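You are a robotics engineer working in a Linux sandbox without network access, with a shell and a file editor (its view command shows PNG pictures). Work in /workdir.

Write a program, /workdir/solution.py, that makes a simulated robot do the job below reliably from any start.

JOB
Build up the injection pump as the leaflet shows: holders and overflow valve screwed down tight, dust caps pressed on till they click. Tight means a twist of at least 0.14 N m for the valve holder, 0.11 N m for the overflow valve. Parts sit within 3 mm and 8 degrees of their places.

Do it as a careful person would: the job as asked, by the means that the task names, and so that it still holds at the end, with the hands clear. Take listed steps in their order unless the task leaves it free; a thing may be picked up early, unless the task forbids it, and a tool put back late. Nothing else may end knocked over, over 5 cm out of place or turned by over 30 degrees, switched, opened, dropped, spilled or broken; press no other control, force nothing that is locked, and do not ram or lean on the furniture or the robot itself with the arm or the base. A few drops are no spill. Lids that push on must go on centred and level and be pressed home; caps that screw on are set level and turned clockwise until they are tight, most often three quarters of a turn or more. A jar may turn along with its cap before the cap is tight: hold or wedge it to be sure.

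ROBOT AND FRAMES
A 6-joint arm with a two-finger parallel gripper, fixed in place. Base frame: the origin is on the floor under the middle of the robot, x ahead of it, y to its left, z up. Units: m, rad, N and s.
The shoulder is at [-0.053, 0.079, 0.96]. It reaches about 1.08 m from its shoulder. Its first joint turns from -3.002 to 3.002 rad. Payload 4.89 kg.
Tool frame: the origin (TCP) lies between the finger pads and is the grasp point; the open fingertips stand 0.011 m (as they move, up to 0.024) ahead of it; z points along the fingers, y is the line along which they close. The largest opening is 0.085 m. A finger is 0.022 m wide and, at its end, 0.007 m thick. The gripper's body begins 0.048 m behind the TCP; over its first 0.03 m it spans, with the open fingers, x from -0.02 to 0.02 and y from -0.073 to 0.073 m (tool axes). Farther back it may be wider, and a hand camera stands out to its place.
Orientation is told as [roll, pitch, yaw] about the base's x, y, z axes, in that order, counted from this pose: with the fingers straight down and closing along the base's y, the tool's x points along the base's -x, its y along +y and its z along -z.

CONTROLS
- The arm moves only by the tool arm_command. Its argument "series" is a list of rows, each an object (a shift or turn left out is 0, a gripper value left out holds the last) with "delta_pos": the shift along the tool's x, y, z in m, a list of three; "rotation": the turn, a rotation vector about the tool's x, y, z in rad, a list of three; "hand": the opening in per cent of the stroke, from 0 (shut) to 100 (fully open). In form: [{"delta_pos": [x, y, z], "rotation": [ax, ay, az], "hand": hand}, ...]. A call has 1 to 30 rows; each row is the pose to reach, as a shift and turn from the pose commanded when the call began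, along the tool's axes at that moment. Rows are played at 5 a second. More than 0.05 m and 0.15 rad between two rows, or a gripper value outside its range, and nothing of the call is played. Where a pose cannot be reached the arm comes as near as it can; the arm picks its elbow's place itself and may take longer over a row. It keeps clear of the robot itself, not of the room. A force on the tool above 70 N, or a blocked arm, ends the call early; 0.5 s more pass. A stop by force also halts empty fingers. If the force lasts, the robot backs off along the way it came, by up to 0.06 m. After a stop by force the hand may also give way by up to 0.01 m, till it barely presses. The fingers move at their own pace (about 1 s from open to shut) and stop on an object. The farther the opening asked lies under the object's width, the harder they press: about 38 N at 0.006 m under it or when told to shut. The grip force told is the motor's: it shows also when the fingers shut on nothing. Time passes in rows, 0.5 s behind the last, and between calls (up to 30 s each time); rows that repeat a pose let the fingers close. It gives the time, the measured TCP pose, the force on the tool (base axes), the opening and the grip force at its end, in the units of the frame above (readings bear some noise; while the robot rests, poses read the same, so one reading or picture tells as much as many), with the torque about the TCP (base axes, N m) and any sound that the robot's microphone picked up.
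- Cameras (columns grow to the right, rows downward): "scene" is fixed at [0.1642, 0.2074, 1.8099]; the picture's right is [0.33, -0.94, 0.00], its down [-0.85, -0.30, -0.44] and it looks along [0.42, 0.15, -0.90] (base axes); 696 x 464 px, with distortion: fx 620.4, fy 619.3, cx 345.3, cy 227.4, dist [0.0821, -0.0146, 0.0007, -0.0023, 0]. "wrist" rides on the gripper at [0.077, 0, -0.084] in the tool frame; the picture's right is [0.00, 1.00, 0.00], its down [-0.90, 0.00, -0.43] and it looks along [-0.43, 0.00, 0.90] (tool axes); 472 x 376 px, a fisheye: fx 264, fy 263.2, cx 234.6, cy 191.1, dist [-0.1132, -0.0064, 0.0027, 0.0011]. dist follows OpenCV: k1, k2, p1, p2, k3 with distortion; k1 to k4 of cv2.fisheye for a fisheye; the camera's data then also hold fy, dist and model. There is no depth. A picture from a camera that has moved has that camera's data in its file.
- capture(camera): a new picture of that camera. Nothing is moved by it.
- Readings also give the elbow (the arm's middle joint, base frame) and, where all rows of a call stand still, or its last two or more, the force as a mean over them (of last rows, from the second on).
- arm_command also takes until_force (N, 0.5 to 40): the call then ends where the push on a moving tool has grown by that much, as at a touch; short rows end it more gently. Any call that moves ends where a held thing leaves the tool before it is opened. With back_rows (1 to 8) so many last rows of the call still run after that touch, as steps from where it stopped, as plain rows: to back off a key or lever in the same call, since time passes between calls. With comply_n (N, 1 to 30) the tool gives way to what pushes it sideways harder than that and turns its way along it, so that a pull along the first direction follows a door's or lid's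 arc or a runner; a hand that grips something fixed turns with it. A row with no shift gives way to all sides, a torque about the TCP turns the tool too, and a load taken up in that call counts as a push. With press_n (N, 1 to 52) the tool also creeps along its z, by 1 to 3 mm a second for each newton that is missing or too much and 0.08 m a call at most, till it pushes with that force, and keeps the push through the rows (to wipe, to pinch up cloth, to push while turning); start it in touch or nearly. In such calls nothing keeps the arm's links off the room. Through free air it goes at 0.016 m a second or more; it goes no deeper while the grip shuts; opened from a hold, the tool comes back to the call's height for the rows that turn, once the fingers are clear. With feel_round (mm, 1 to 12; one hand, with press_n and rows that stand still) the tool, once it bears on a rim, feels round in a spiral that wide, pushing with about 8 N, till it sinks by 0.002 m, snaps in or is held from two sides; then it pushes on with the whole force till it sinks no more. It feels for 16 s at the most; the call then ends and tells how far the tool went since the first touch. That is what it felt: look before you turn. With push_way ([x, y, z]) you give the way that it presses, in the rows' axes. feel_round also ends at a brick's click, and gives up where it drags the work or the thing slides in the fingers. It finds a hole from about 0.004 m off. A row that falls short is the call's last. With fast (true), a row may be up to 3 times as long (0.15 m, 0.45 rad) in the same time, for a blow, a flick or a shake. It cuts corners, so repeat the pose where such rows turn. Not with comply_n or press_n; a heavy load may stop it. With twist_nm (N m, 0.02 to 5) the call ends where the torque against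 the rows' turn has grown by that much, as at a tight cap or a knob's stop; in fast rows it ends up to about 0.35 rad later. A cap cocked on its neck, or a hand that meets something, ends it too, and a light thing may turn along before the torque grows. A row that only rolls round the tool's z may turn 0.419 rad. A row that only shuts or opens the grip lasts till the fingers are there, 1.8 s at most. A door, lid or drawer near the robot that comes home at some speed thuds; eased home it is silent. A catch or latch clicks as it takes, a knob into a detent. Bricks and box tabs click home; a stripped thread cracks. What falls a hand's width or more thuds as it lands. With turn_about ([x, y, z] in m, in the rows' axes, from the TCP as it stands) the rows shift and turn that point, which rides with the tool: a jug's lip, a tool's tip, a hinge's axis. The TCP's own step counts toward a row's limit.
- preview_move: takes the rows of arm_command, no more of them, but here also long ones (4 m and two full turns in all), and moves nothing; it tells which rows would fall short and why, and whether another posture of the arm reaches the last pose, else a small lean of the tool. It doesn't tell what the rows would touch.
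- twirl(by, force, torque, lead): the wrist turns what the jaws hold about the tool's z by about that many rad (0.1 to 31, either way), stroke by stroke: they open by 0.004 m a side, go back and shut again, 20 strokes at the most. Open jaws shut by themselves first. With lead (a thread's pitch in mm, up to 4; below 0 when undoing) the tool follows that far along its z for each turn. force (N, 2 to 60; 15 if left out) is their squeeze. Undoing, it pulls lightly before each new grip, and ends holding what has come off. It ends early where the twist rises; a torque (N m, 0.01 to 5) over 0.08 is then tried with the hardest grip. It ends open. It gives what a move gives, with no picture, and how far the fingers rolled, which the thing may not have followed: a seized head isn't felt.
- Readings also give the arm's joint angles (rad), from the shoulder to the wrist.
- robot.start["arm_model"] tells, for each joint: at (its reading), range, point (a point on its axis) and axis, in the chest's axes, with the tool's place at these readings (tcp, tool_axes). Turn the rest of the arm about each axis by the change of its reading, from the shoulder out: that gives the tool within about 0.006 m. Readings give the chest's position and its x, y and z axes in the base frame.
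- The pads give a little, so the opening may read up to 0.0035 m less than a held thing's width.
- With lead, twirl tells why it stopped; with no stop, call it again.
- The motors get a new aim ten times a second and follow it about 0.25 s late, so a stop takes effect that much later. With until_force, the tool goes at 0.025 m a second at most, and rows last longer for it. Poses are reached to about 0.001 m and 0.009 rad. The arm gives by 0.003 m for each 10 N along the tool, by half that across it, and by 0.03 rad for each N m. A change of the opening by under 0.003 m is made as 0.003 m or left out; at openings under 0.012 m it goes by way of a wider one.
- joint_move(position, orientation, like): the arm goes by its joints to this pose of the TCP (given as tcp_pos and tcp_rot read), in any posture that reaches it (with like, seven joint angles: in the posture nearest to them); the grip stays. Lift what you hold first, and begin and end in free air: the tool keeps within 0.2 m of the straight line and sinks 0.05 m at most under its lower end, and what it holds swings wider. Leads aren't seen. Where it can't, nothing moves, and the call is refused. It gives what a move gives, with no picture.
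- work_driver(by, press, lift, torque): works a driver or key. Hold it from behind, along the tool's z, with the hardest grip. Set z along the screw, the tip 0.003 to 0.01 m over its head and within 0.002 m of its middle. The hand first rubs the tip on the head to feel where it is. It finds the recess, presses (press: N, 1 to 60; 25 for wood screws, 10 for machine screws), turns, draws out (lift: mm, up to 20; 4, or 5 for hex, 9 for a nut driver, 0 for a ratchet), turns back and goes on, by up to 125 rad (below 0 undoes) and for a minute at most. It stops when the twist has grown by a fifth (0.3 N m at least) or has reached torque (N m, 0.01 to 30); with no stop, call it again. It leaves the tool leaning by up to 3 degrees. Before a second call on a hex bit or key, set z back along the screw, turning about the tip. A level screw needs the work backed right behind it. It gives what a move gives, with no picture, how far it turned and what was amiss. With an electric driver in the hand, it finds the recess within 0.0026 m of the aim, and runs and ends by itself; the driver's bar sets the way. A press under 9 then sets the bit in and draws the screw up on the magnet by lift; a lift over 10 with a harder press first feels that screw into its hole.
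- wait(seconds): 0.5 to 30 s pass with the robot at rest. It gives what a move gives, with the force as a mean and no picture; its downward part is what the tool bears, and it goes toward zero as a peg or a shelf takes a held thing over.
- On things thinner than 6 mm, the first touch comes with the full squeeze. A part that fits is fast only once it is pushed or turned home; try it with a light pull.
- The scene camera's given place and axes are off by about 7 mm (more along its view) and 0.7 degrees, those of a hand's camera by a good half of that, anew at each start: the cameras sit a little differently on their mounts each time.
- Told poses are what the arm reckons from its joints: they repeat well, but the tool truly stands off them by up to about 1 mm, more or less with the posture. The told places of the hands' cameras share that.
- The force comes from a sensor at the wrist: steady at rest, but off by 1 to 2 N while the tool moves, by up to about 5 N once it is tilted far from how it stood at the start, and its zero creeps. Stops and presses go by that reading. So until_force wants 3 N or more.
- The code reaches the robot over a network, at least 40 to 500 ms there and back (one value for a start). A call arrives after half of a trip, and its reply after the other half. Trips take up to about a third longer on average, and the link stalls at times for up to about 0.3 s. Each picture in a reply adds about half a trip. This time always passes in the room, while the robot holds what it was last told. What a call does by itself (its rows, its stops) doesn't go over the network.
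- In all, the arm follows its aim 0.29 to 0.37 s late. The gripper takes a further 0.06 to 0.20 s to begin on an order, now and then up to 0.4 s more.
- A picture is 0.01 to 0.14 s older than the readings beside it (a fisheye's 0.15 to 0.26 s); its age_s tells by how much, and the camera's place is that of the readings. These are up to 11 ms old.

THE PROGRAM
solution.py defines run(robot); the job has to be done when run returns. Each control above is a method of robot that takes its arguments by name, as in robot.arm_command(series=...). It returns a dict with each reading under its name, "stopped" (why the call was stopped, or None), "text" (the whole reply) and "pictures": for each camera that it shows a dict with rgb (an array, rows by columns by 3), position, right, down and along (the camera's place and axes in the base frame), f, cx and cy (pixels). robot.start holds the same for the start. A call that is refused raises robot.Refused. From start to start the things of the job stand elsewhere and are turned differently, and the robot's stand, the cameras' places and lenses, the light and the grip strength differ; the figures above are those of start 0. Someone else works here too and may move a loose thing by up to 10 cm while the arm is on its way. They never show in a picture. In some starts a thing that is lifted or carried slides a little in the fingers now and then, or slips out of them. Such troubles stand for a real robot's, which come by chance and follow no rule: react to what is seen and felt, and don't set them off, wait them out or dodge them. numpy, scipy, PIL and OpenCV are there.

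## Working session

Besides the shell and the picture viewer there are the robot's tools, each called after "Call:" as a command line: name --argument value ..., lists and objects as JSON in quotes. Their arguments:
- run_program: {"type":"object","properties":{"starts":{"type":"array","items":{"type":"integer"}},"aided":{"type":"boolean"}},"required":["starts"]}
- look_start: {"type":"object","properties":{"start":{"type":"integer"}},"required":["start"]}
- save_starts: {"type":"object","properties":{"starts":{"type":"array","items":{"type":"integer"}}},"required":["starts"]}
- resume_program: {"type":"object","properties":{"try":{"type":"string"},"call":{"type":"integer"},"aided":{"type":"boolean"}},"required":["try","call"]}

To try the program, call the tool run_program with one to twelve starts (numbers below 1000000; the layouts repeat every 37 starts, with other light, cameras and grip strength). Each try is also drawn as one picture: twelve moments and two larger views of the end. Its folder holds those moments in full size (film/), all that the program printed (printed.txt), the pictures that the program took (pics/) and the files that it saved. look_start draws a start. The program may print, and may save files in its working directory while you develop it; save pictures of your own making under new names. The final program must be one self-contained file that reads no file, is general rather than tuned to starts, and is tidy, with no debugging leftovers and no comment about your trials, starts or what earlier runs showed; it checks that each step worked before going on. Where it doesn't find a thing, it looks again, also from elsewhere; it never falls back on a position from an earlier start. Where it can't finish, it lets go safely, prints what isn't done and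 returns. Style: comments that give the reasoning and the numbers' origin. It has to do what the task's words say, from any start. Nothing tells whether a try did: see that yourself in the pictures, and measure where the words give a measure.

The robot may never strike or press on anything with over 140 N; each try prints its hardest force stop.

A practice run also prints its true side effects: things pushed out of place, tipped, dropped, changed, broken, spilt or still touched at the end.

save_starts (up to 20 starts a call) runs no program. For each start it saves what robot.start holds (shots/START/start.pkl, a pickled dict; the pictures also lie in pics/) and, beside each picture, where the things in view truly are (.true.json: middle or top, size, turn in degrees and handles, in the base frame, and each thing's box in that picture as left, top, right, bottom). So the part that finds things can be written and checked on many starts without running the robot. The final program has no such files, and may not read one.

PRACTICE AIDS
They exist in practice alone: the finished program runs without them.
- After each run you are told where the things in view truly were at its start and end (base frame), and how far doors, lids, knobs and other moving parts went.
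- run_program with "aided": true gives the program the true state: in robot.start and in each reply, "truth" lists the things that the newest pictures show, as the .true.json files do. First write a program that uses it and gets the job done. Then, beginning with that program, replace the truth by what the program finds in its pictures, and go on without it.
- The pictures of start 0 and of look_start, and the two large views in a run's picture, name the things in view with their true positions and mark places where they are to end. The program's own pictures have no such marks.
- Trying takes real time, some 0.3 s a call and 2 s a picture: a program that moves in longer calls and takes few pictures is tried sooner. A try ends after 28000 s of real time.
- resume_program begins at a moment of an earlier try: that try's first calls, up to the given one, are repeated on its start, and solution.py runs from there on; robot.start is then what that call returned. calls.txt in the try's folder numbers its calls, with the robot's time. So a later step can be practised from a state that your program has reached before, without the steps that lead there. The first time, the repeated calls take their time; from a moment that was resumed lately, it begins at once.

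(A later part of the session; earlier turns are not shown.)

View /tmp/a.png

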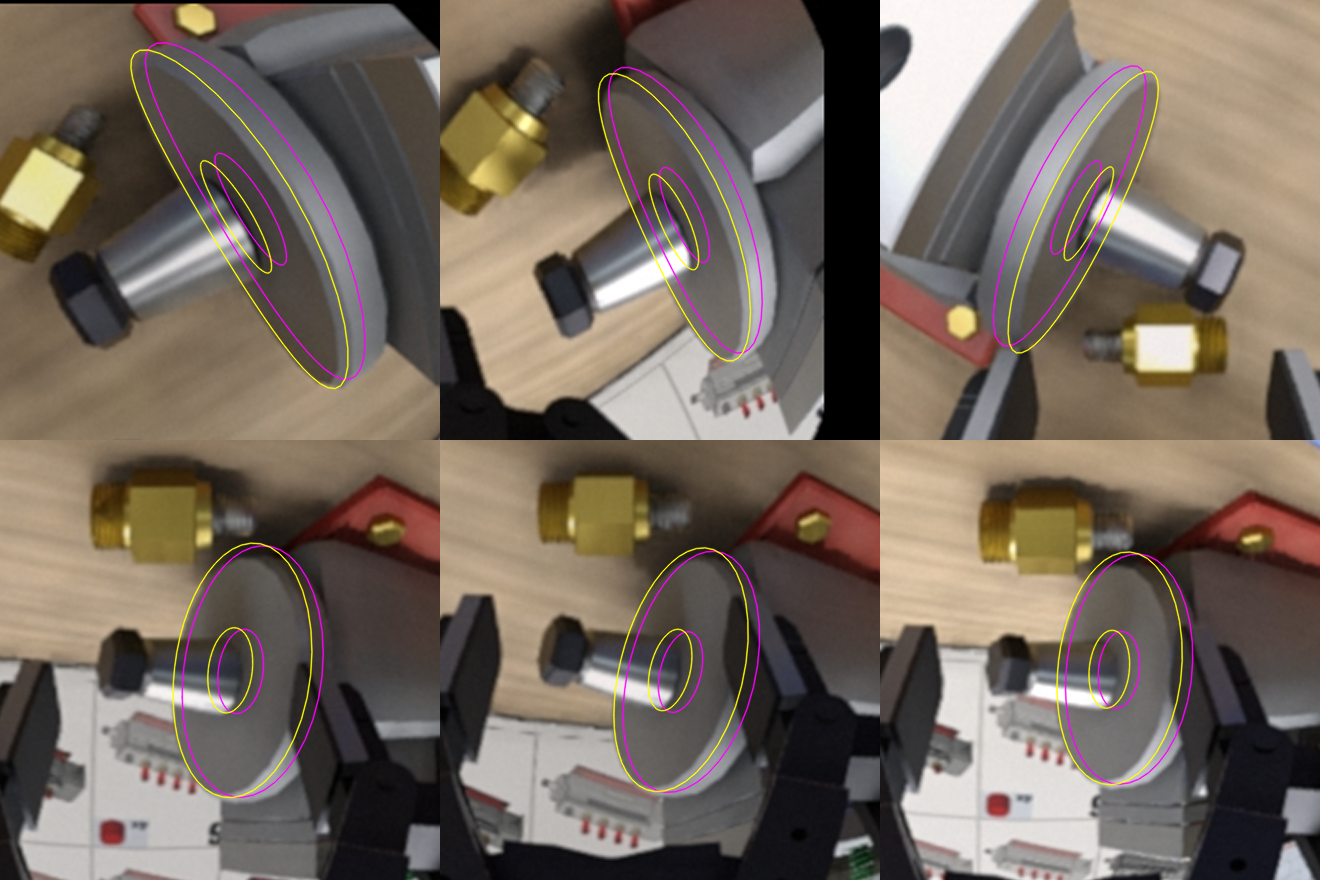

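```bash
cd /workdir && ls && wc -l src/* && cat src/s0* src/s1* src/s2*
```

```text
build.py
dev
mont.py
pics
runs
shots
solution.py
src
src_bak1
src_bak2
src_bak3
start0
v
    24 src/s0_head.py
   133 src/s1_geometry.py
   195 src/s2_arm.py
   137 src/s3_things.py
    77 src/s4_view.py
   100 src/s5_pump.py
   420 src/s6_parts.py
   247 src/s7_moves.py
   203 src/s8_grips.py
   512 src/s9_job.py
  2048 total
"""Build up the injection pump: valves, springs, holders, overflow valve, dust caps."""

import contextlib
import functools
import itertools

import cv2
import numpy as np
from scipy.ndimage import map_coordinates, maximum_filter
from scipy.optimize import least_squares
from scipy.spatial import ConvexHull
from scipy.spatial.transform import Rotation

MM = 0.001
DEG = np.pi / 180
EX, EY, UP = np.eye(3)


class Trouble(Exception):
    """A step did not work out; whoever catches it looks again and tries anew."""


class GiveUp(Exception):
    """The job cannot be finished."""
# ---------------------------------------------------------------------------------------------
# Geometry. Poses are 4 x 4 matrices, lengths metres; tables of dimensions are in millimetres.
# ---------------------------------------------------------------------------------------------

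def unit(v):
    v = np.asarray(v, float)
    return v / (np.linalg.norm(v, axis=-1, keepdims=True) + 1e-12)


def turn(vector):
    return Rotation.from_rotvec(vector).as_matrix()


def turn_of(matrix):
    return Rotation.from_matrix(matrix).as_rotvec()


def pose(position=(0, 0, 0), rotation=np.eye(3)):
    position, rotation = np.asarray(position, float), np.asarray(rotation, float)
    out = np.zeros(np.broadcast_shapes(position.shape[:-1], rotation.shape[:-2]) + (4, 4))
    out[..., :3, :3], out[..., :3, 3], out[..., 3, 3] = rotation, position, 1
    return out


def inverse(frame):
    back = np.swapaxes(frame[..., :3, :3], -1, -2)
    return pose(-(back @ frame[..., :3, 3:])[..., 0], back)


def moved(frame, points):
    return np.asarray(points, float) @ frame[:3, :3].T + frame[:3, 3]


def shifted(frame, shift):
    return pose(frame[..., :3, 3] + shift, frame[..., :3, :3])


def heading(angle):
    return np.stack([np.cos(angle), np.sin(angle), np.zeros_like(angle)], -1)


def angle_between(a, b):
    return np.arccos(np.clip(np.sum(unit(a) * unit(b), -1), -1, 1))


def gap_between(a, b):
    """Distance and angle between two poses."""
    return (np.linalg.norm(a[:3, 3] - b[:3, 3]),
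            np.linalg.norm(turn_of(a[:3, :3].T @ b[:3, :3])))


def line(start, end, step=0.04, step_turn=0.13):
    """Poses along the straight way from start (left out) to end."""
    distance, angle = gap_between(start, end)
    count = max(1, int(np.ceil(max(distance / step, angle / step_turn))))
    share = np.arange(1, count + 1)[:, None] / count
    swing = turn_of(start[:3, :3].T @ end[:3, :3])
    return pose(start[:3, 3] + share * (end[:3, 3] - start[:3, 3]),
                start[:3, :3] @ turn(share * swing))


def climb(score, start, steps, halvings=4):
    """Go uphill from start, one number at a time, in ever shorter steps."""
    best = np.array(start, float)
    top = score(best)
    for size in 0.5 ** np.arange(halvings + 1):
        for _ in range(12):
            before = top
            for step in np.diag(steps)[np.flatnonzero(steps)] * size:
                for trial in (best + step, best - step):
                    value = score(trial)
                    if value > top:
                        best, top = trial, value
                        break
            if top == before:
                break
    return best, top


def box_points(x0, x1, y0, y1, z0, z1, step):
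    """Points on the faces of a box that is given in millimetres."""
    ticks = [np.linspace(a, b, int(np.ceil((b - a) / step)) + 1)
             for a, b in ((x0, x1), (y0, y1), (z0, z1))]
    grid = np.stack(np.meshgrid(*ticks), -1).reshape(-1, 3)
    outer = np.isclose(grid, [x0, y0, z0]) | np.isclose(grid, [x1, y1, z1])
    return grid[outer.any(1)] * MM


class Solid:
    """Boxes (x0, x1, y0, y1, z0, z1) and rods along z (z0, z1, width, sides) at a pose.

    A rod with 6 sides is a hexagon whose width is across its flats, one of which faces x.
    """

    def __init__(self, frame, boxes=(), rods=()):
        self.frame = frame
        self.boxes = np.reshape(boxes, (-1, 3, 2)) * MM
        self.rods = [(z0 * MM, z1 * MM, width * MM / 2, sides) for z0, z1, width, sides in rods]
        around = [[(-1.16 * r, 1.16 * r)] * 2 + [(z0, z1)] for z0, z1, r, _ in self.rods]
        every = np.array([*self.boxes, *around])
        self.low, self.high = every[..., 0].min(0), every[..., 1].max(0)

    def near(self, points, margin):
        """Which of the points lie within the margin of the box round the whole solid."""
        local = (points - self.frame[:3, 3]) @ self.frame[:3, :3]
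        return np.all((local > self.low - margin) & (local < self.high + margin), -1)

    def distance(self, points):
        """How far each point is from the solid; below zero inside it."""
        local = (points - self.frame[:3, 3]) @ self.frame[:3, :3]
        x, y, z = np.moveaxis(local, -1, 0)
        excesses = [[np.maximum(low - c, c - high) for c, (low, high) in zip((x, y, z), box)]
                    for box in self.boxes]
        for z0, z1, radius, sides in self.rods:
            out = np.maximum(abs(x), abs(x) / 2 + abs(y) * 0.866) if sides else np.hypot(x, y)
            excesses.append([out - radius, np.maximum(z0 - z, z - z1)])
        best = np.full(x.shape, np.inf)
        for excess in map(np.array, excesses):
            outside = np.sqrt((np.maximum(excess, 0) ** 2).sum(0))
            best = np.minimum(best, outside + np.minimum(excess.max(0), 0))
        return best

    def reach(self, eye, rays, skin=0.0):
        """How far each ray runs from the eye till it meets one of the boxes; inf if never."""
        start = moved(inverse(self.frame), eye)
        pace = 1 / (np.moveaxis(rays @ self.frame[:3, :3], -1, 0) + 1e-12).astype(np.float32)
        best = np.full(rays.shape[:-1], np.inf, np.float32)
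        for box in self.boxes + [-skin, skin] - start[:, None]:
            slabs = [(p * np.float32(low), p * np.float32(high)) for p, (low, high) in zip(pace, box)]
            enter = np.maximum.reduce([np.minimum(*slab) for slab in slabs])
            leave = np.minimum.reduce([np.maximum(*slab) for slab in slabs])
            best = np.where((enter < leave) & (leave > 0), np.minimum(best, enter), best)
        return best
# ---------------------------------------------------------------------------------------------
# The robot: its shape, its reach and its moves.
# ---------------------------------------------------------------------------------------------

STROKE = 0.085
TOOL_DOWN = np.diag([-1.0, 1.0, -1.0])          # the tool's axes at roll, pitch and yaw zero
# The hand camera as the robot reports it: 25.5 degrees towards the fingers.
CAMERA_MOUNT = pose([0.0777, -0.0006, -0.0853],
                    turn(-25.5 * DEG * EY) @ turn(90 * DEG * UP))


def leaning(lean):
    """The tool's axes when it leans by this much towards x, about the line on which it closes."""
    return turn(-lean * EY) @ TOOL_DOWN


def fingertip(opening):
    """How far the fingertips stand ahead of the TCP: they swing on links of 57 mm."""
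    return -0.0325 + np.sqrt(0.057 ** 2 - (opening / 2 - 0.006) ** 2)


def finger_boxes(opening):
    """One finger in the tool frame (mm), as measured in the hand camera's pictures."""
    tip, face = fingertip(opening) / MM, opening / 2 / MM
    return [(-11, 11, face, face + 7, tip - 10, tip),
            (-11, 11, face, face + 12.5, tip - 42, tip - 10),
            (-19.5, 19.5, face, face + 16, -60, tip - 42),
            (-14, 14, face + 16, face + 33, -60, tip - 44)]


@functools.cache
def hand_points(opening):
    """Points on the fingertips, and on the rest of the hand with its camera (tool frame)."""
    tip, shank, knuckle, link = finger_boxes(opening)
    wide = max(65, link[3])
    along = np.linspace(0, 1, 6)[:, None] * MM
    lever = [np.array([x, link[3], link[5]]) * (MM - along) + np.array([x, wide, -63]) * along
             for x in (-14, 0, 14)]
    tips = np.vstack([box_points(*tip, 2.8), box_points(*shank, 4.5)])
    side = np.vstack([box_points(*knuckle, 8), box_points(*link, 9), *lever])
    ring = heading(np.arange(16) * np.pi / 8) * 0.041
    body = [box_points(-14, 14, -wide, wide, -95, -63, 14),
            box_points(-20, 20, -25, 25, -63, -48, 14),
            *[ring + z * UP for z in np.arange(-0.2, -0.075, 0.02)],
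            box_points(-62, -36, -22, 22, -135, -88, 14),              # the cable box
            box_points(40, 80, -6, 6, -134, -116, 12),                 # the camera's stalk
            moved(CAMERA_MOUNT, box_points(-16, 16, -16, 16, -36, 0, 9))]
    mirror = np.array([1, -1, 1])
    return np.vstack([tips, tips * mirror]), np.vstack([side, side * mirror, *body])


def hand_solid(tool, opening):
    """What of the hand can stand in its own camera's view."""
    one = finger_boxes(opening) + [(-20, 20, 0, 76, -95, fingertip(opening) / MM - 58)]
    other = [(x0, x1, -y1, -y0, z0, z1) for x0, x1, y0, y1, z0, z1 in one]
    return Solid(tool, one + other)


class Kinematics:
    """Closed-form kinematics of the six-joint arm, elbow up, from the robot's own model."""

    def __init__(self, start):
        model = start["arm_model"]
        points = np.array(model["point"]) + start["chest position"]
        side, last = np.array(model["axis"])[[1, 6]]
        wrist = points[6] + last * ((points[5] - points[6]) @ last)

        def length(a, b):
            return np.linalg.norm(a - b - side * ((a - b) @ side))

        self.base = np.array([*points[0, :2], points[1, 2]])
        self.offset = (wrist - self.base) @ side
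        self.upper, self.fore = length(points[3], points[1]), length(points[4], points[3])
        self.knuckle = length(wrist, points[4])
        self.tool = np.linalg.norm(np.array(model["tcp"]) + start["chest position"] - wrist)
        # Keep off the joints' ends and off the wrist's dead point. The elbow is neither
        # stretched nor bent so far that the wrist comes against the robot's own column.
        self.limits = np.array(model["range"])[[0, 1, 3, 4, 5, 6]] + [0.08, -0.08]
        self.limits[2], self.limits[4] = (0.18, 2.6), (0.35, np.pi - 0.35)

    def joints(self, tools):
        """Joint angles for tool poses; NaN where a pose is out of reach."""
        z, y = tools[..., :3, 2], tools[..., :3, 1]
        wrist = tools[..., :3, 3] - self.tool * z - self.base
        with np.errstate(invalid="ignore"):
            q1 = (np.arctan2(wrist[..., 1], wrist[..., 0])
                  - np.arcsin(self.offset / np.hypot(wrist[..., 0], wrist[..., 1])))
            out, side = heading(q1), heading(q1 + np.pi / 2)
            link = unit(np.cross(z, side))
            end = wrist - self.knuckle * link
            reach, height = np.sum(end * out, -1), end[..., 2]
            q3 = np.arccos((reach ** 2 + height ** 2 - self.upper ** 2 - self.fore ** 2)
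                           / (2 * self.upper * self.fore))
            q2 = np.arctan2(reach, height) - np.arctan2(self.fore * np.sin(q3),
                                                        self.upper + self.fore * np.cos(q3))
            q4 = q2 + q3 + np.pi / 2 - np.arctan2(np.sum(link * out, -1), link[..., 2])
            q6 = np.arctan2(np.sum(np.cross(side, y) * z, -1), np.sum(side * y, -1))
            return np.stack([q1, q2, q3, q4, angle_between(z, side), q6], -1)

    def allowed(self, joints, slack=0.0):
        low, high = self.limits.T
        return np.all((joints > low - slack) & (joints < high + slack), -1)

    def links(self, joints):
        """The elbow, the forearm's end, the wrist's centre and the tool pose."""
        q1, q2, q3, q4, q5, q6 = np.moveaxis(joints[..., None], -2, 0)
        out, side = heading(q1[..., 0]), heading(q1[..., 0] + np.pi / 2)

        def towards(angle):
            return np.sin(angle) * out + np.cos(angle) * UP

        elbow = self.base + self.upper * towards(q2)
        end = elbow + self.fore * towards(q2 + q3)
        link = towards(q2 + q3 - q4 + np.pi / 2)
        wrist = end + self.offset * side + self.knuckle * link
        z = np.cos(q5) * side + np.sin(q5) * np.cross(side, link)
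        y = np.cos(q6) * np.cross(link, z) + np.sin(q6) * link
        return elbow, end, wrist, pose(wrist + self.tool * z,
                                       np.stack([np.cross(y, z), y, z], -1))

    def balls(self, joints):
        """Centres of balls of 60 mm radius that cover the forearm and the wrist joints."""
        elbow, end, wrist, _ = self.links(joints)
        corner = end + self.offset * heading(joints[0] + np.pi / 2)
        return np.vstack([np.linspace(elbow, end, 8), np.linspace(end, corner, 3)[1:],
                          np.linspace(corner, wrist, 3)[1:]])


class Arm:
    """Plays paths on the robot and keeps its last readings."""

    def __init__(self, robot):
        self.robot = robot
        self.kinematics = Kinematics(robot.start)
        self.clicked = False
        self.note(robot.start)

    def note(self, reply):
        self.clicked |= any(sound in str(reply.get("heard")) for sound in ("snap", "click"))
        self.tool = pose(reply["tcp_pos"],
                         Rotation.from_euler("xyz", reply["tcp_rot"]).as_matrix() @ TOOL_DOWN)
        self.opening = reply["opening"]

    def order(self, control, **arguments):
        """Call a control that moves the robot; returns why it was stopped, or None."""
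        try:
            reply = control(**arguments)
        except self.robot.Refused as refusal:
            raise Trouble(f"a move was refused: {refusal}") from None
        self.note(reply)
        return reply["stopped"]

    def play(self, path, opening=None, **options):
        """Go through the poses; returns why the move was stopped, or None.

        Rows count from the measured pose, so a short move also takes out what the last one
        fell short by.
        """
        path = list(path)
        while path:
            steps = inverse(self.tool) @ np.array(path[:30])
            swings = turn_of(steps[:, :3, :3])
            # A rotation vector flips at half a turn, so one call stays well under that.
            count = max(1, int(np.cumprod(np.linalg.norm(swings, axis=1) < 2.8).sum()))
            rows = [{"delta_pos": step[:3, 3].tolist(), "rotation": swing.tolist()}
                    for step, swing in zip(steps[:count], swings)]
            if opening is not None:
                rows[0]["hand"] = float(np.clip(100 * opening / STROKE, 0, 100))
            stopped = self.order(self.robot.arm_command, series=rows, **options)
            if stopped:
                return stopped
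            path = path[count:]
            if path:
                path = list(line(self.tool, path[0])) + path[1:]
        return None

    def go(self, goal, step=0.04, **options):
        return self.play(line(self.tool, goal, step), **options)

    def settle(self, goal, within=0.35 * MM, tries=3):
        """Correct the pose till the reading agrees with the goal. The joints stick and then
        jump by some tenths of a millimetre, so only a share of a small error is asked for."""
        for _ in range(tries):
            error = goal[:3, 3] - self.tool[:3, 3]
            distance, angle = gap_between(self.tool, goal)
            if np.hypot(*error[:2]) < within and abs(error[2]) < 0.5 * MM and angle < 0.012:
                break
            aim = goal if angle > 0.006 else pose(goal[:3, 3], self.tool[:3, :3])
            self.go(shifted(aim, -0.25 * error) if distance < MM else aim)

    def set_fingers(self, opening):
        self.play([self.tool], opening=opening)

    def picture(self):
        return self.robot.capture(camera="wrist")["pictures"]["wrist"]
```

```bash
cd /workdir && cat src/s3* src/s4*
```

```text
# ---------------------------------------------------------------------------------------------
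# The things of the job, measured in calibrated close-ups.
# ---------------------------------------------------------------------------------------------

# The pump's frame lies on the bench under the middle of the four big ports: x points to the
# drive shaft, y to the back.
PUMP_TOP = 118 * MM
PORT_X = np.array([-72, -24, 24, 72, 122]) * MM
PORT_RADIUS = np.array([11.1, 11.1, 11.1, 11.1, 8.1]) * MM
FOOT_PLATE = (-110, 137, -61, 61, 0, 8)
PUMP_BRASS = [(-160, -128, -64, -44, 22, 82),        # the governor's lever, and the four bolts
              *[(x - 7, x + 7, y - 7, y + 7, 8, 13) for x in (-102, 127) for y in (-49, 49)]]
PUMP_STEEL = [(-100, 145, -26, 26, 78, 118),         # head with the ports
              (-88, 92, -34, -26, 75, 101),          # side cover
              (-100, 141, -37, 37, 8, 78),           # cam housing
              (-162, -98, -44, 44, 12, 112),         # governor
              (141, 153, -42, 42, 24, 72),           # round flange, as a cross of two boxes
              (141, 153, -30, 30, 6, 90),
              (153, 197, -11, 11, 37, 59)]           # drive shaft
PUMP_BOXES = [FOOT_PLATE, *PUMP_BRASS, *PUMP_STEEL]

# The two blue boards: the plate, then its rings and pegs.
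BOARDS = [[(-105, 105, -65, 65, 0, 10),
           *[(x - 11, x + 11, -46, -24, 10, 16) for x in (-75, -25, 25, 75)],
           *[(x - 3, x + 3, 32, 38, 10, 18) for x in (-75, -25, 25, 75)]],
          [(-130, 130, -65, 65, 0, 10),
           *[(x - 13, x + 13, 22, 48, 10, 16) for x in (-100, -50, 0, 50, 100)]]]

# The leaflet is an A3 sheet on a stand. The box takes in the stand, and 20 mm to either side,
# since the pump may hide a corner of the sheet.
LEAFLET_WIDTH, LEAFLET_LEAN = 420, 26 * DEG
LEAFLET_BOX = (-230, 230, -2, 150, 0, 297)

# The parts from foot to top: (from, to, width, sides, surface). End faces have no length.
PROFILES = {
    "holder": [(0, 0, 15, 0, "black"), (0, 11, 20, 0, "brass"), (11, 29, 24, 6, "brass"),
               (29, 34, 19, 0, "brass"), (34, 46, 11, 0, "steel")],
    "cap": [(0, 17, 17, 0, "red")],
    "spring": [(0, 21, 10.5, 0, "green")],
    "overflow": [(0, 10, 13.5, 0, "black"), (10, 11.5, 19.5, 0, "mirror"),
                 (11.5, 33, 19, 6, "black"), (33, 38, 11, 0, "steel")],
    "valve": [(0, 16, 14.8, 0, "mirror"), (16, 16, 14.8, 0, "steel"), (16, 30, 6.6, 0, "black")],
}


@functools.cache
def rims_of(kind):
    """Points on both rims of each section of a part, in the part's frame."""
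    rims = []
    for z0, z1, width, sides, _ in PROFILES[kind]:
        ring = (heading((np.arange(18) // 3 + 0.5) * np.pi / 3) / 0.866 if sides
                else heading(np.arange(18) * np.pi / 9))
        rims.append([ring * width / 2 + z * UP for z in (z0, z1)])
    return np.reshape(rims, (-1, 36, 3)) * MM


class Part(Solid):
    """A loose part. Its frame lies in the middle of its foot, with z towards its top."""

    def __init__(self, kind, frame, likeness=1.0):
        super().__init__(frame, rods=[section[:4] for section in PROFILES[kind]])
        self.kind, self.length = kind, PROFILES[kind][-1][1] * MM
        self.axis, self.middle = frame[:3, 2], moved(frame, self.length / 2 * UP)
        self.score, self.likeness = 0.0, likeness    # its pixels' votes: their sum and their mean

    def points(self):
        return moved(self.frame, rims_of(self.kind).reshape(-1, 3))


class Bench:
    """What is known to stand on the bench, and how far the robot keeps from it."""

    def __init__(self, kinematics):
        self.kinematics = kinematics
        self.height = 0.74               # a usual bench; measured once the pump is found
        self.top = None
        self.wood = None
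        self.pump = None
        self.leaflet = None
        self.boards = []
        self.parts = []

    def port(self, index):
        return moved(self.pump.frame, [PORT_X[index], 0, PUMP_TOP])

    def fixtures(self):
        return [s for s in (self.pump, self.leaflet, *self.boards) if s is not None]

    def levels_near(self, place, radius):
        """The heights of the tops that a part near this place may rest on."""
        if place[2] > self.height + PUMP_TOP:
            return [self.height + PUMP_TOP]
        tops = [Solid(solid.frame, solid.boxes[:1] / MM) for solid in (self.pump, *self.boards)]
        return [self.height, *{self.height + top.boxes[0, 2, 1] for top in tops
                               if top.distance(place) < radius}]

    def likelihood(self, part):
        """A part neither floats nor sinks into things, and it is seldom tilted."""
        points = np.vstack([part.points(), np.linspace(*part.points().reshape(-1, 2, 18, 3)
                                                       .swapaxes(0, 1), 4)[1:3].reshape(-1, 3)])
        prop = min(solid.distance(points).min() for solid in (self.pump, *self.boards))
        gap = min(prop, points[:, 2].min() - self.height)
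        upright = abs(part.axis[2])
        tilted = 0.001 < upright < 0.99999 or 0.001 < abs(part.frame[2, 1]) * (upright < 0.5)
        return (1 - min(0.3, max(0, abs(gap) - 2.5 * MM) / 0.02)) * (
            1 if not tilted else 0.96 if prop < 4 * MM else 0.85)

    def room(self, points, skip=None, most=0.03):
        """The least distance of each set of points from anything but the skipped part."""
        least = np.minimum(most, points[..., 2] - self.height)
        low, high = (pick(points.reshape(-1, 3), 0) for pick in (np.min, np.max))
        for thing in self.fixtures() + self.parts:
            if thing is not skip and thing.near((low + high) / 2,
                                                most + np.linalg.norm(high - low) / 2):
                near = thing.near(points, most)
                least[near] = np.minimum(least[near], thing.distance(points[near]))
        return least.min(-1)

    def body_room(self, tool, opening, forearm=0.06):
        """Room round the robot without its fingertips; below zero for a pose out of reach.

        The forearm is some 40 mm thick from its axis; only in passing may the hand come that near.
        """
        joints = self.kinematics.joints(tool)
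        if not self.kinematics.allowed(joints, slack=0.05):
            return -1.0
        body = moved(tool, hand_points(round(opening, 3))[1])
        balls = self.kinematics.balls(joints)
        own = np.linalg.norm(body[::5, None] - balls[:8], axis=-1).min() - forearm
        return min(self.room(body), self.room(balls, most=0.09) - 0.06, own)

    def hand_room(self, tool, opening, load, **options):
        """Room round the whole robot with what it carries."""
        tips = hand_points(round(opening, 3))[0]
        if load is not None:
            tips = np.vstack([tips, load.points()])
        return min(self.room(moved(tool, tips)), self.body_room(tool, opening, **options))
# ---------------------------------------------------------------------------------------------
# Pictures.
# ---------------------------------------------------------------------------------------------

class View:
    """One picture of the hand camera, with the camera's calibrated pose."""

    def __init__(self, picture, opening, correction):
        self.rgb, self.opening = picture["rgb"], opening
        self.focal = np.array([picture["f"], picture["fy"]])
        self.centre = np.array([picture["cx"], picture["cy"]])
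        self.lens = np.array(picture["dist"], float)
        axes = np.array([picture["right"], picture["down"], picture["along"]]).T
        self.told = pose(picture["position"], Rotation.from_matrix(axes).as_matrix())
        self.tool = self.told @ inverse(CAMERA_MOUNT)
        self.correct(correction)

    @property
    def light(self):
        return np.float32(np.linspace(0, 1, 256) ** 2.2)[self.rgb]       # undo the gamma

    def correct(self, correction):
        self.frame = self.told @ pose(correction[:3], turn(correction[3:]))
        self.eye = self.frame[:3, 3]

    def project(self, points):
        local = (points - self.eye) @ self.frame[:3, :3]
        aside = np.hypot(local[..., 0], local[..., 1]) + 1e-12
        angle = np.arctan2(aside, local[..., 2])
        limited = np.minimum(angle, 1.3)                 # the lens's formula folds back beyond
        bent = angle * np.polyval([*self.lens[::-1], 1], limited ** 2)
        return local[..., :2] * (bent / aside)[..., None] * self.focal + self.centre

    def rays(self, pixels):
        flat = (np.asarray(pixels, float) - self.centre) / self.focal
        bent = np.linalg.norm(flat, axis=-1) + 1e-12
        angle = bent
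        for _ in range(6):
            angle = bent / np.polyval([*self.lens[::-1], 1], np.minimum(angle, 1.3) ** 2)
        local = np.concatenate([flat * (np.sin(angle) / bent)[..., None],
                                np.cos(angle)[..., None]], -1)
        return local @ self.frame[:3, :3].T

    def on_level(self, pixels, height):
        rays = self.rays(pixels)
        return self.eye + rays * (height - self.eye[2]) / np.minimum(rays[..., 2:], -1e-3)

    def shows(self, pixels):
        """Inside the picture and inside the lens's circle of about 245 px."""
        size = np.array(self.rgb.shape[1::-1])
        return (np.all((pixels > 3) & (pixels < size - 4), -1)
                & (np.linalg.norm(pixels - self.centre, axis=-1) < 232))

    def hidden(self, points, solids, skin=0.0):
        """Which of the points lie behind the hand or one of the solids."""
        toward = self.eye - points
        share = np.linspace(0, 1, 50)[1:-1, None] ** 2           # short steps near the points
        steps = points[:, None] + toward[:, None] * share
        out = np.zeros(len(points), bool)
        for solid in solids:
            out |= solid.distance(steps).min(1) < skin
        steps = self.eye - unit(toward)[:, None] * np.arange(0.06, 0.15, 0.003)[:, None]
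        nearer = np.linalg.norm(steps - self.eye, axis=-1) < np.linalg.norm(toward, axis=-1)[:, None]
        inside = hand_solid(self.tool, self.opening).distance(steps) < max(skin, 1.5 * MM)
        return out | np.any(inside & nearer, 1)


def sample(image, pixels, order=1):
    return map_coordinates(image, [pixels[..., 1], pixels[..., 0]], order=order, mode="nearest")


def peak_of(curves):
    """Where each row has its greatest value, between the samples, and that value."""
    rows = np.arange(len(curves))
    at = np.clip(curves.argmax(1), 1, curves.shape[1] - 2)
    before, top, after = curves[rows, at - 1], curves[rows, at], curves[rows, at + 1]
    return at + np.clip((before - after) / (2 * (before - 2 * top + after) - 1e-12), -1, 1), top
```

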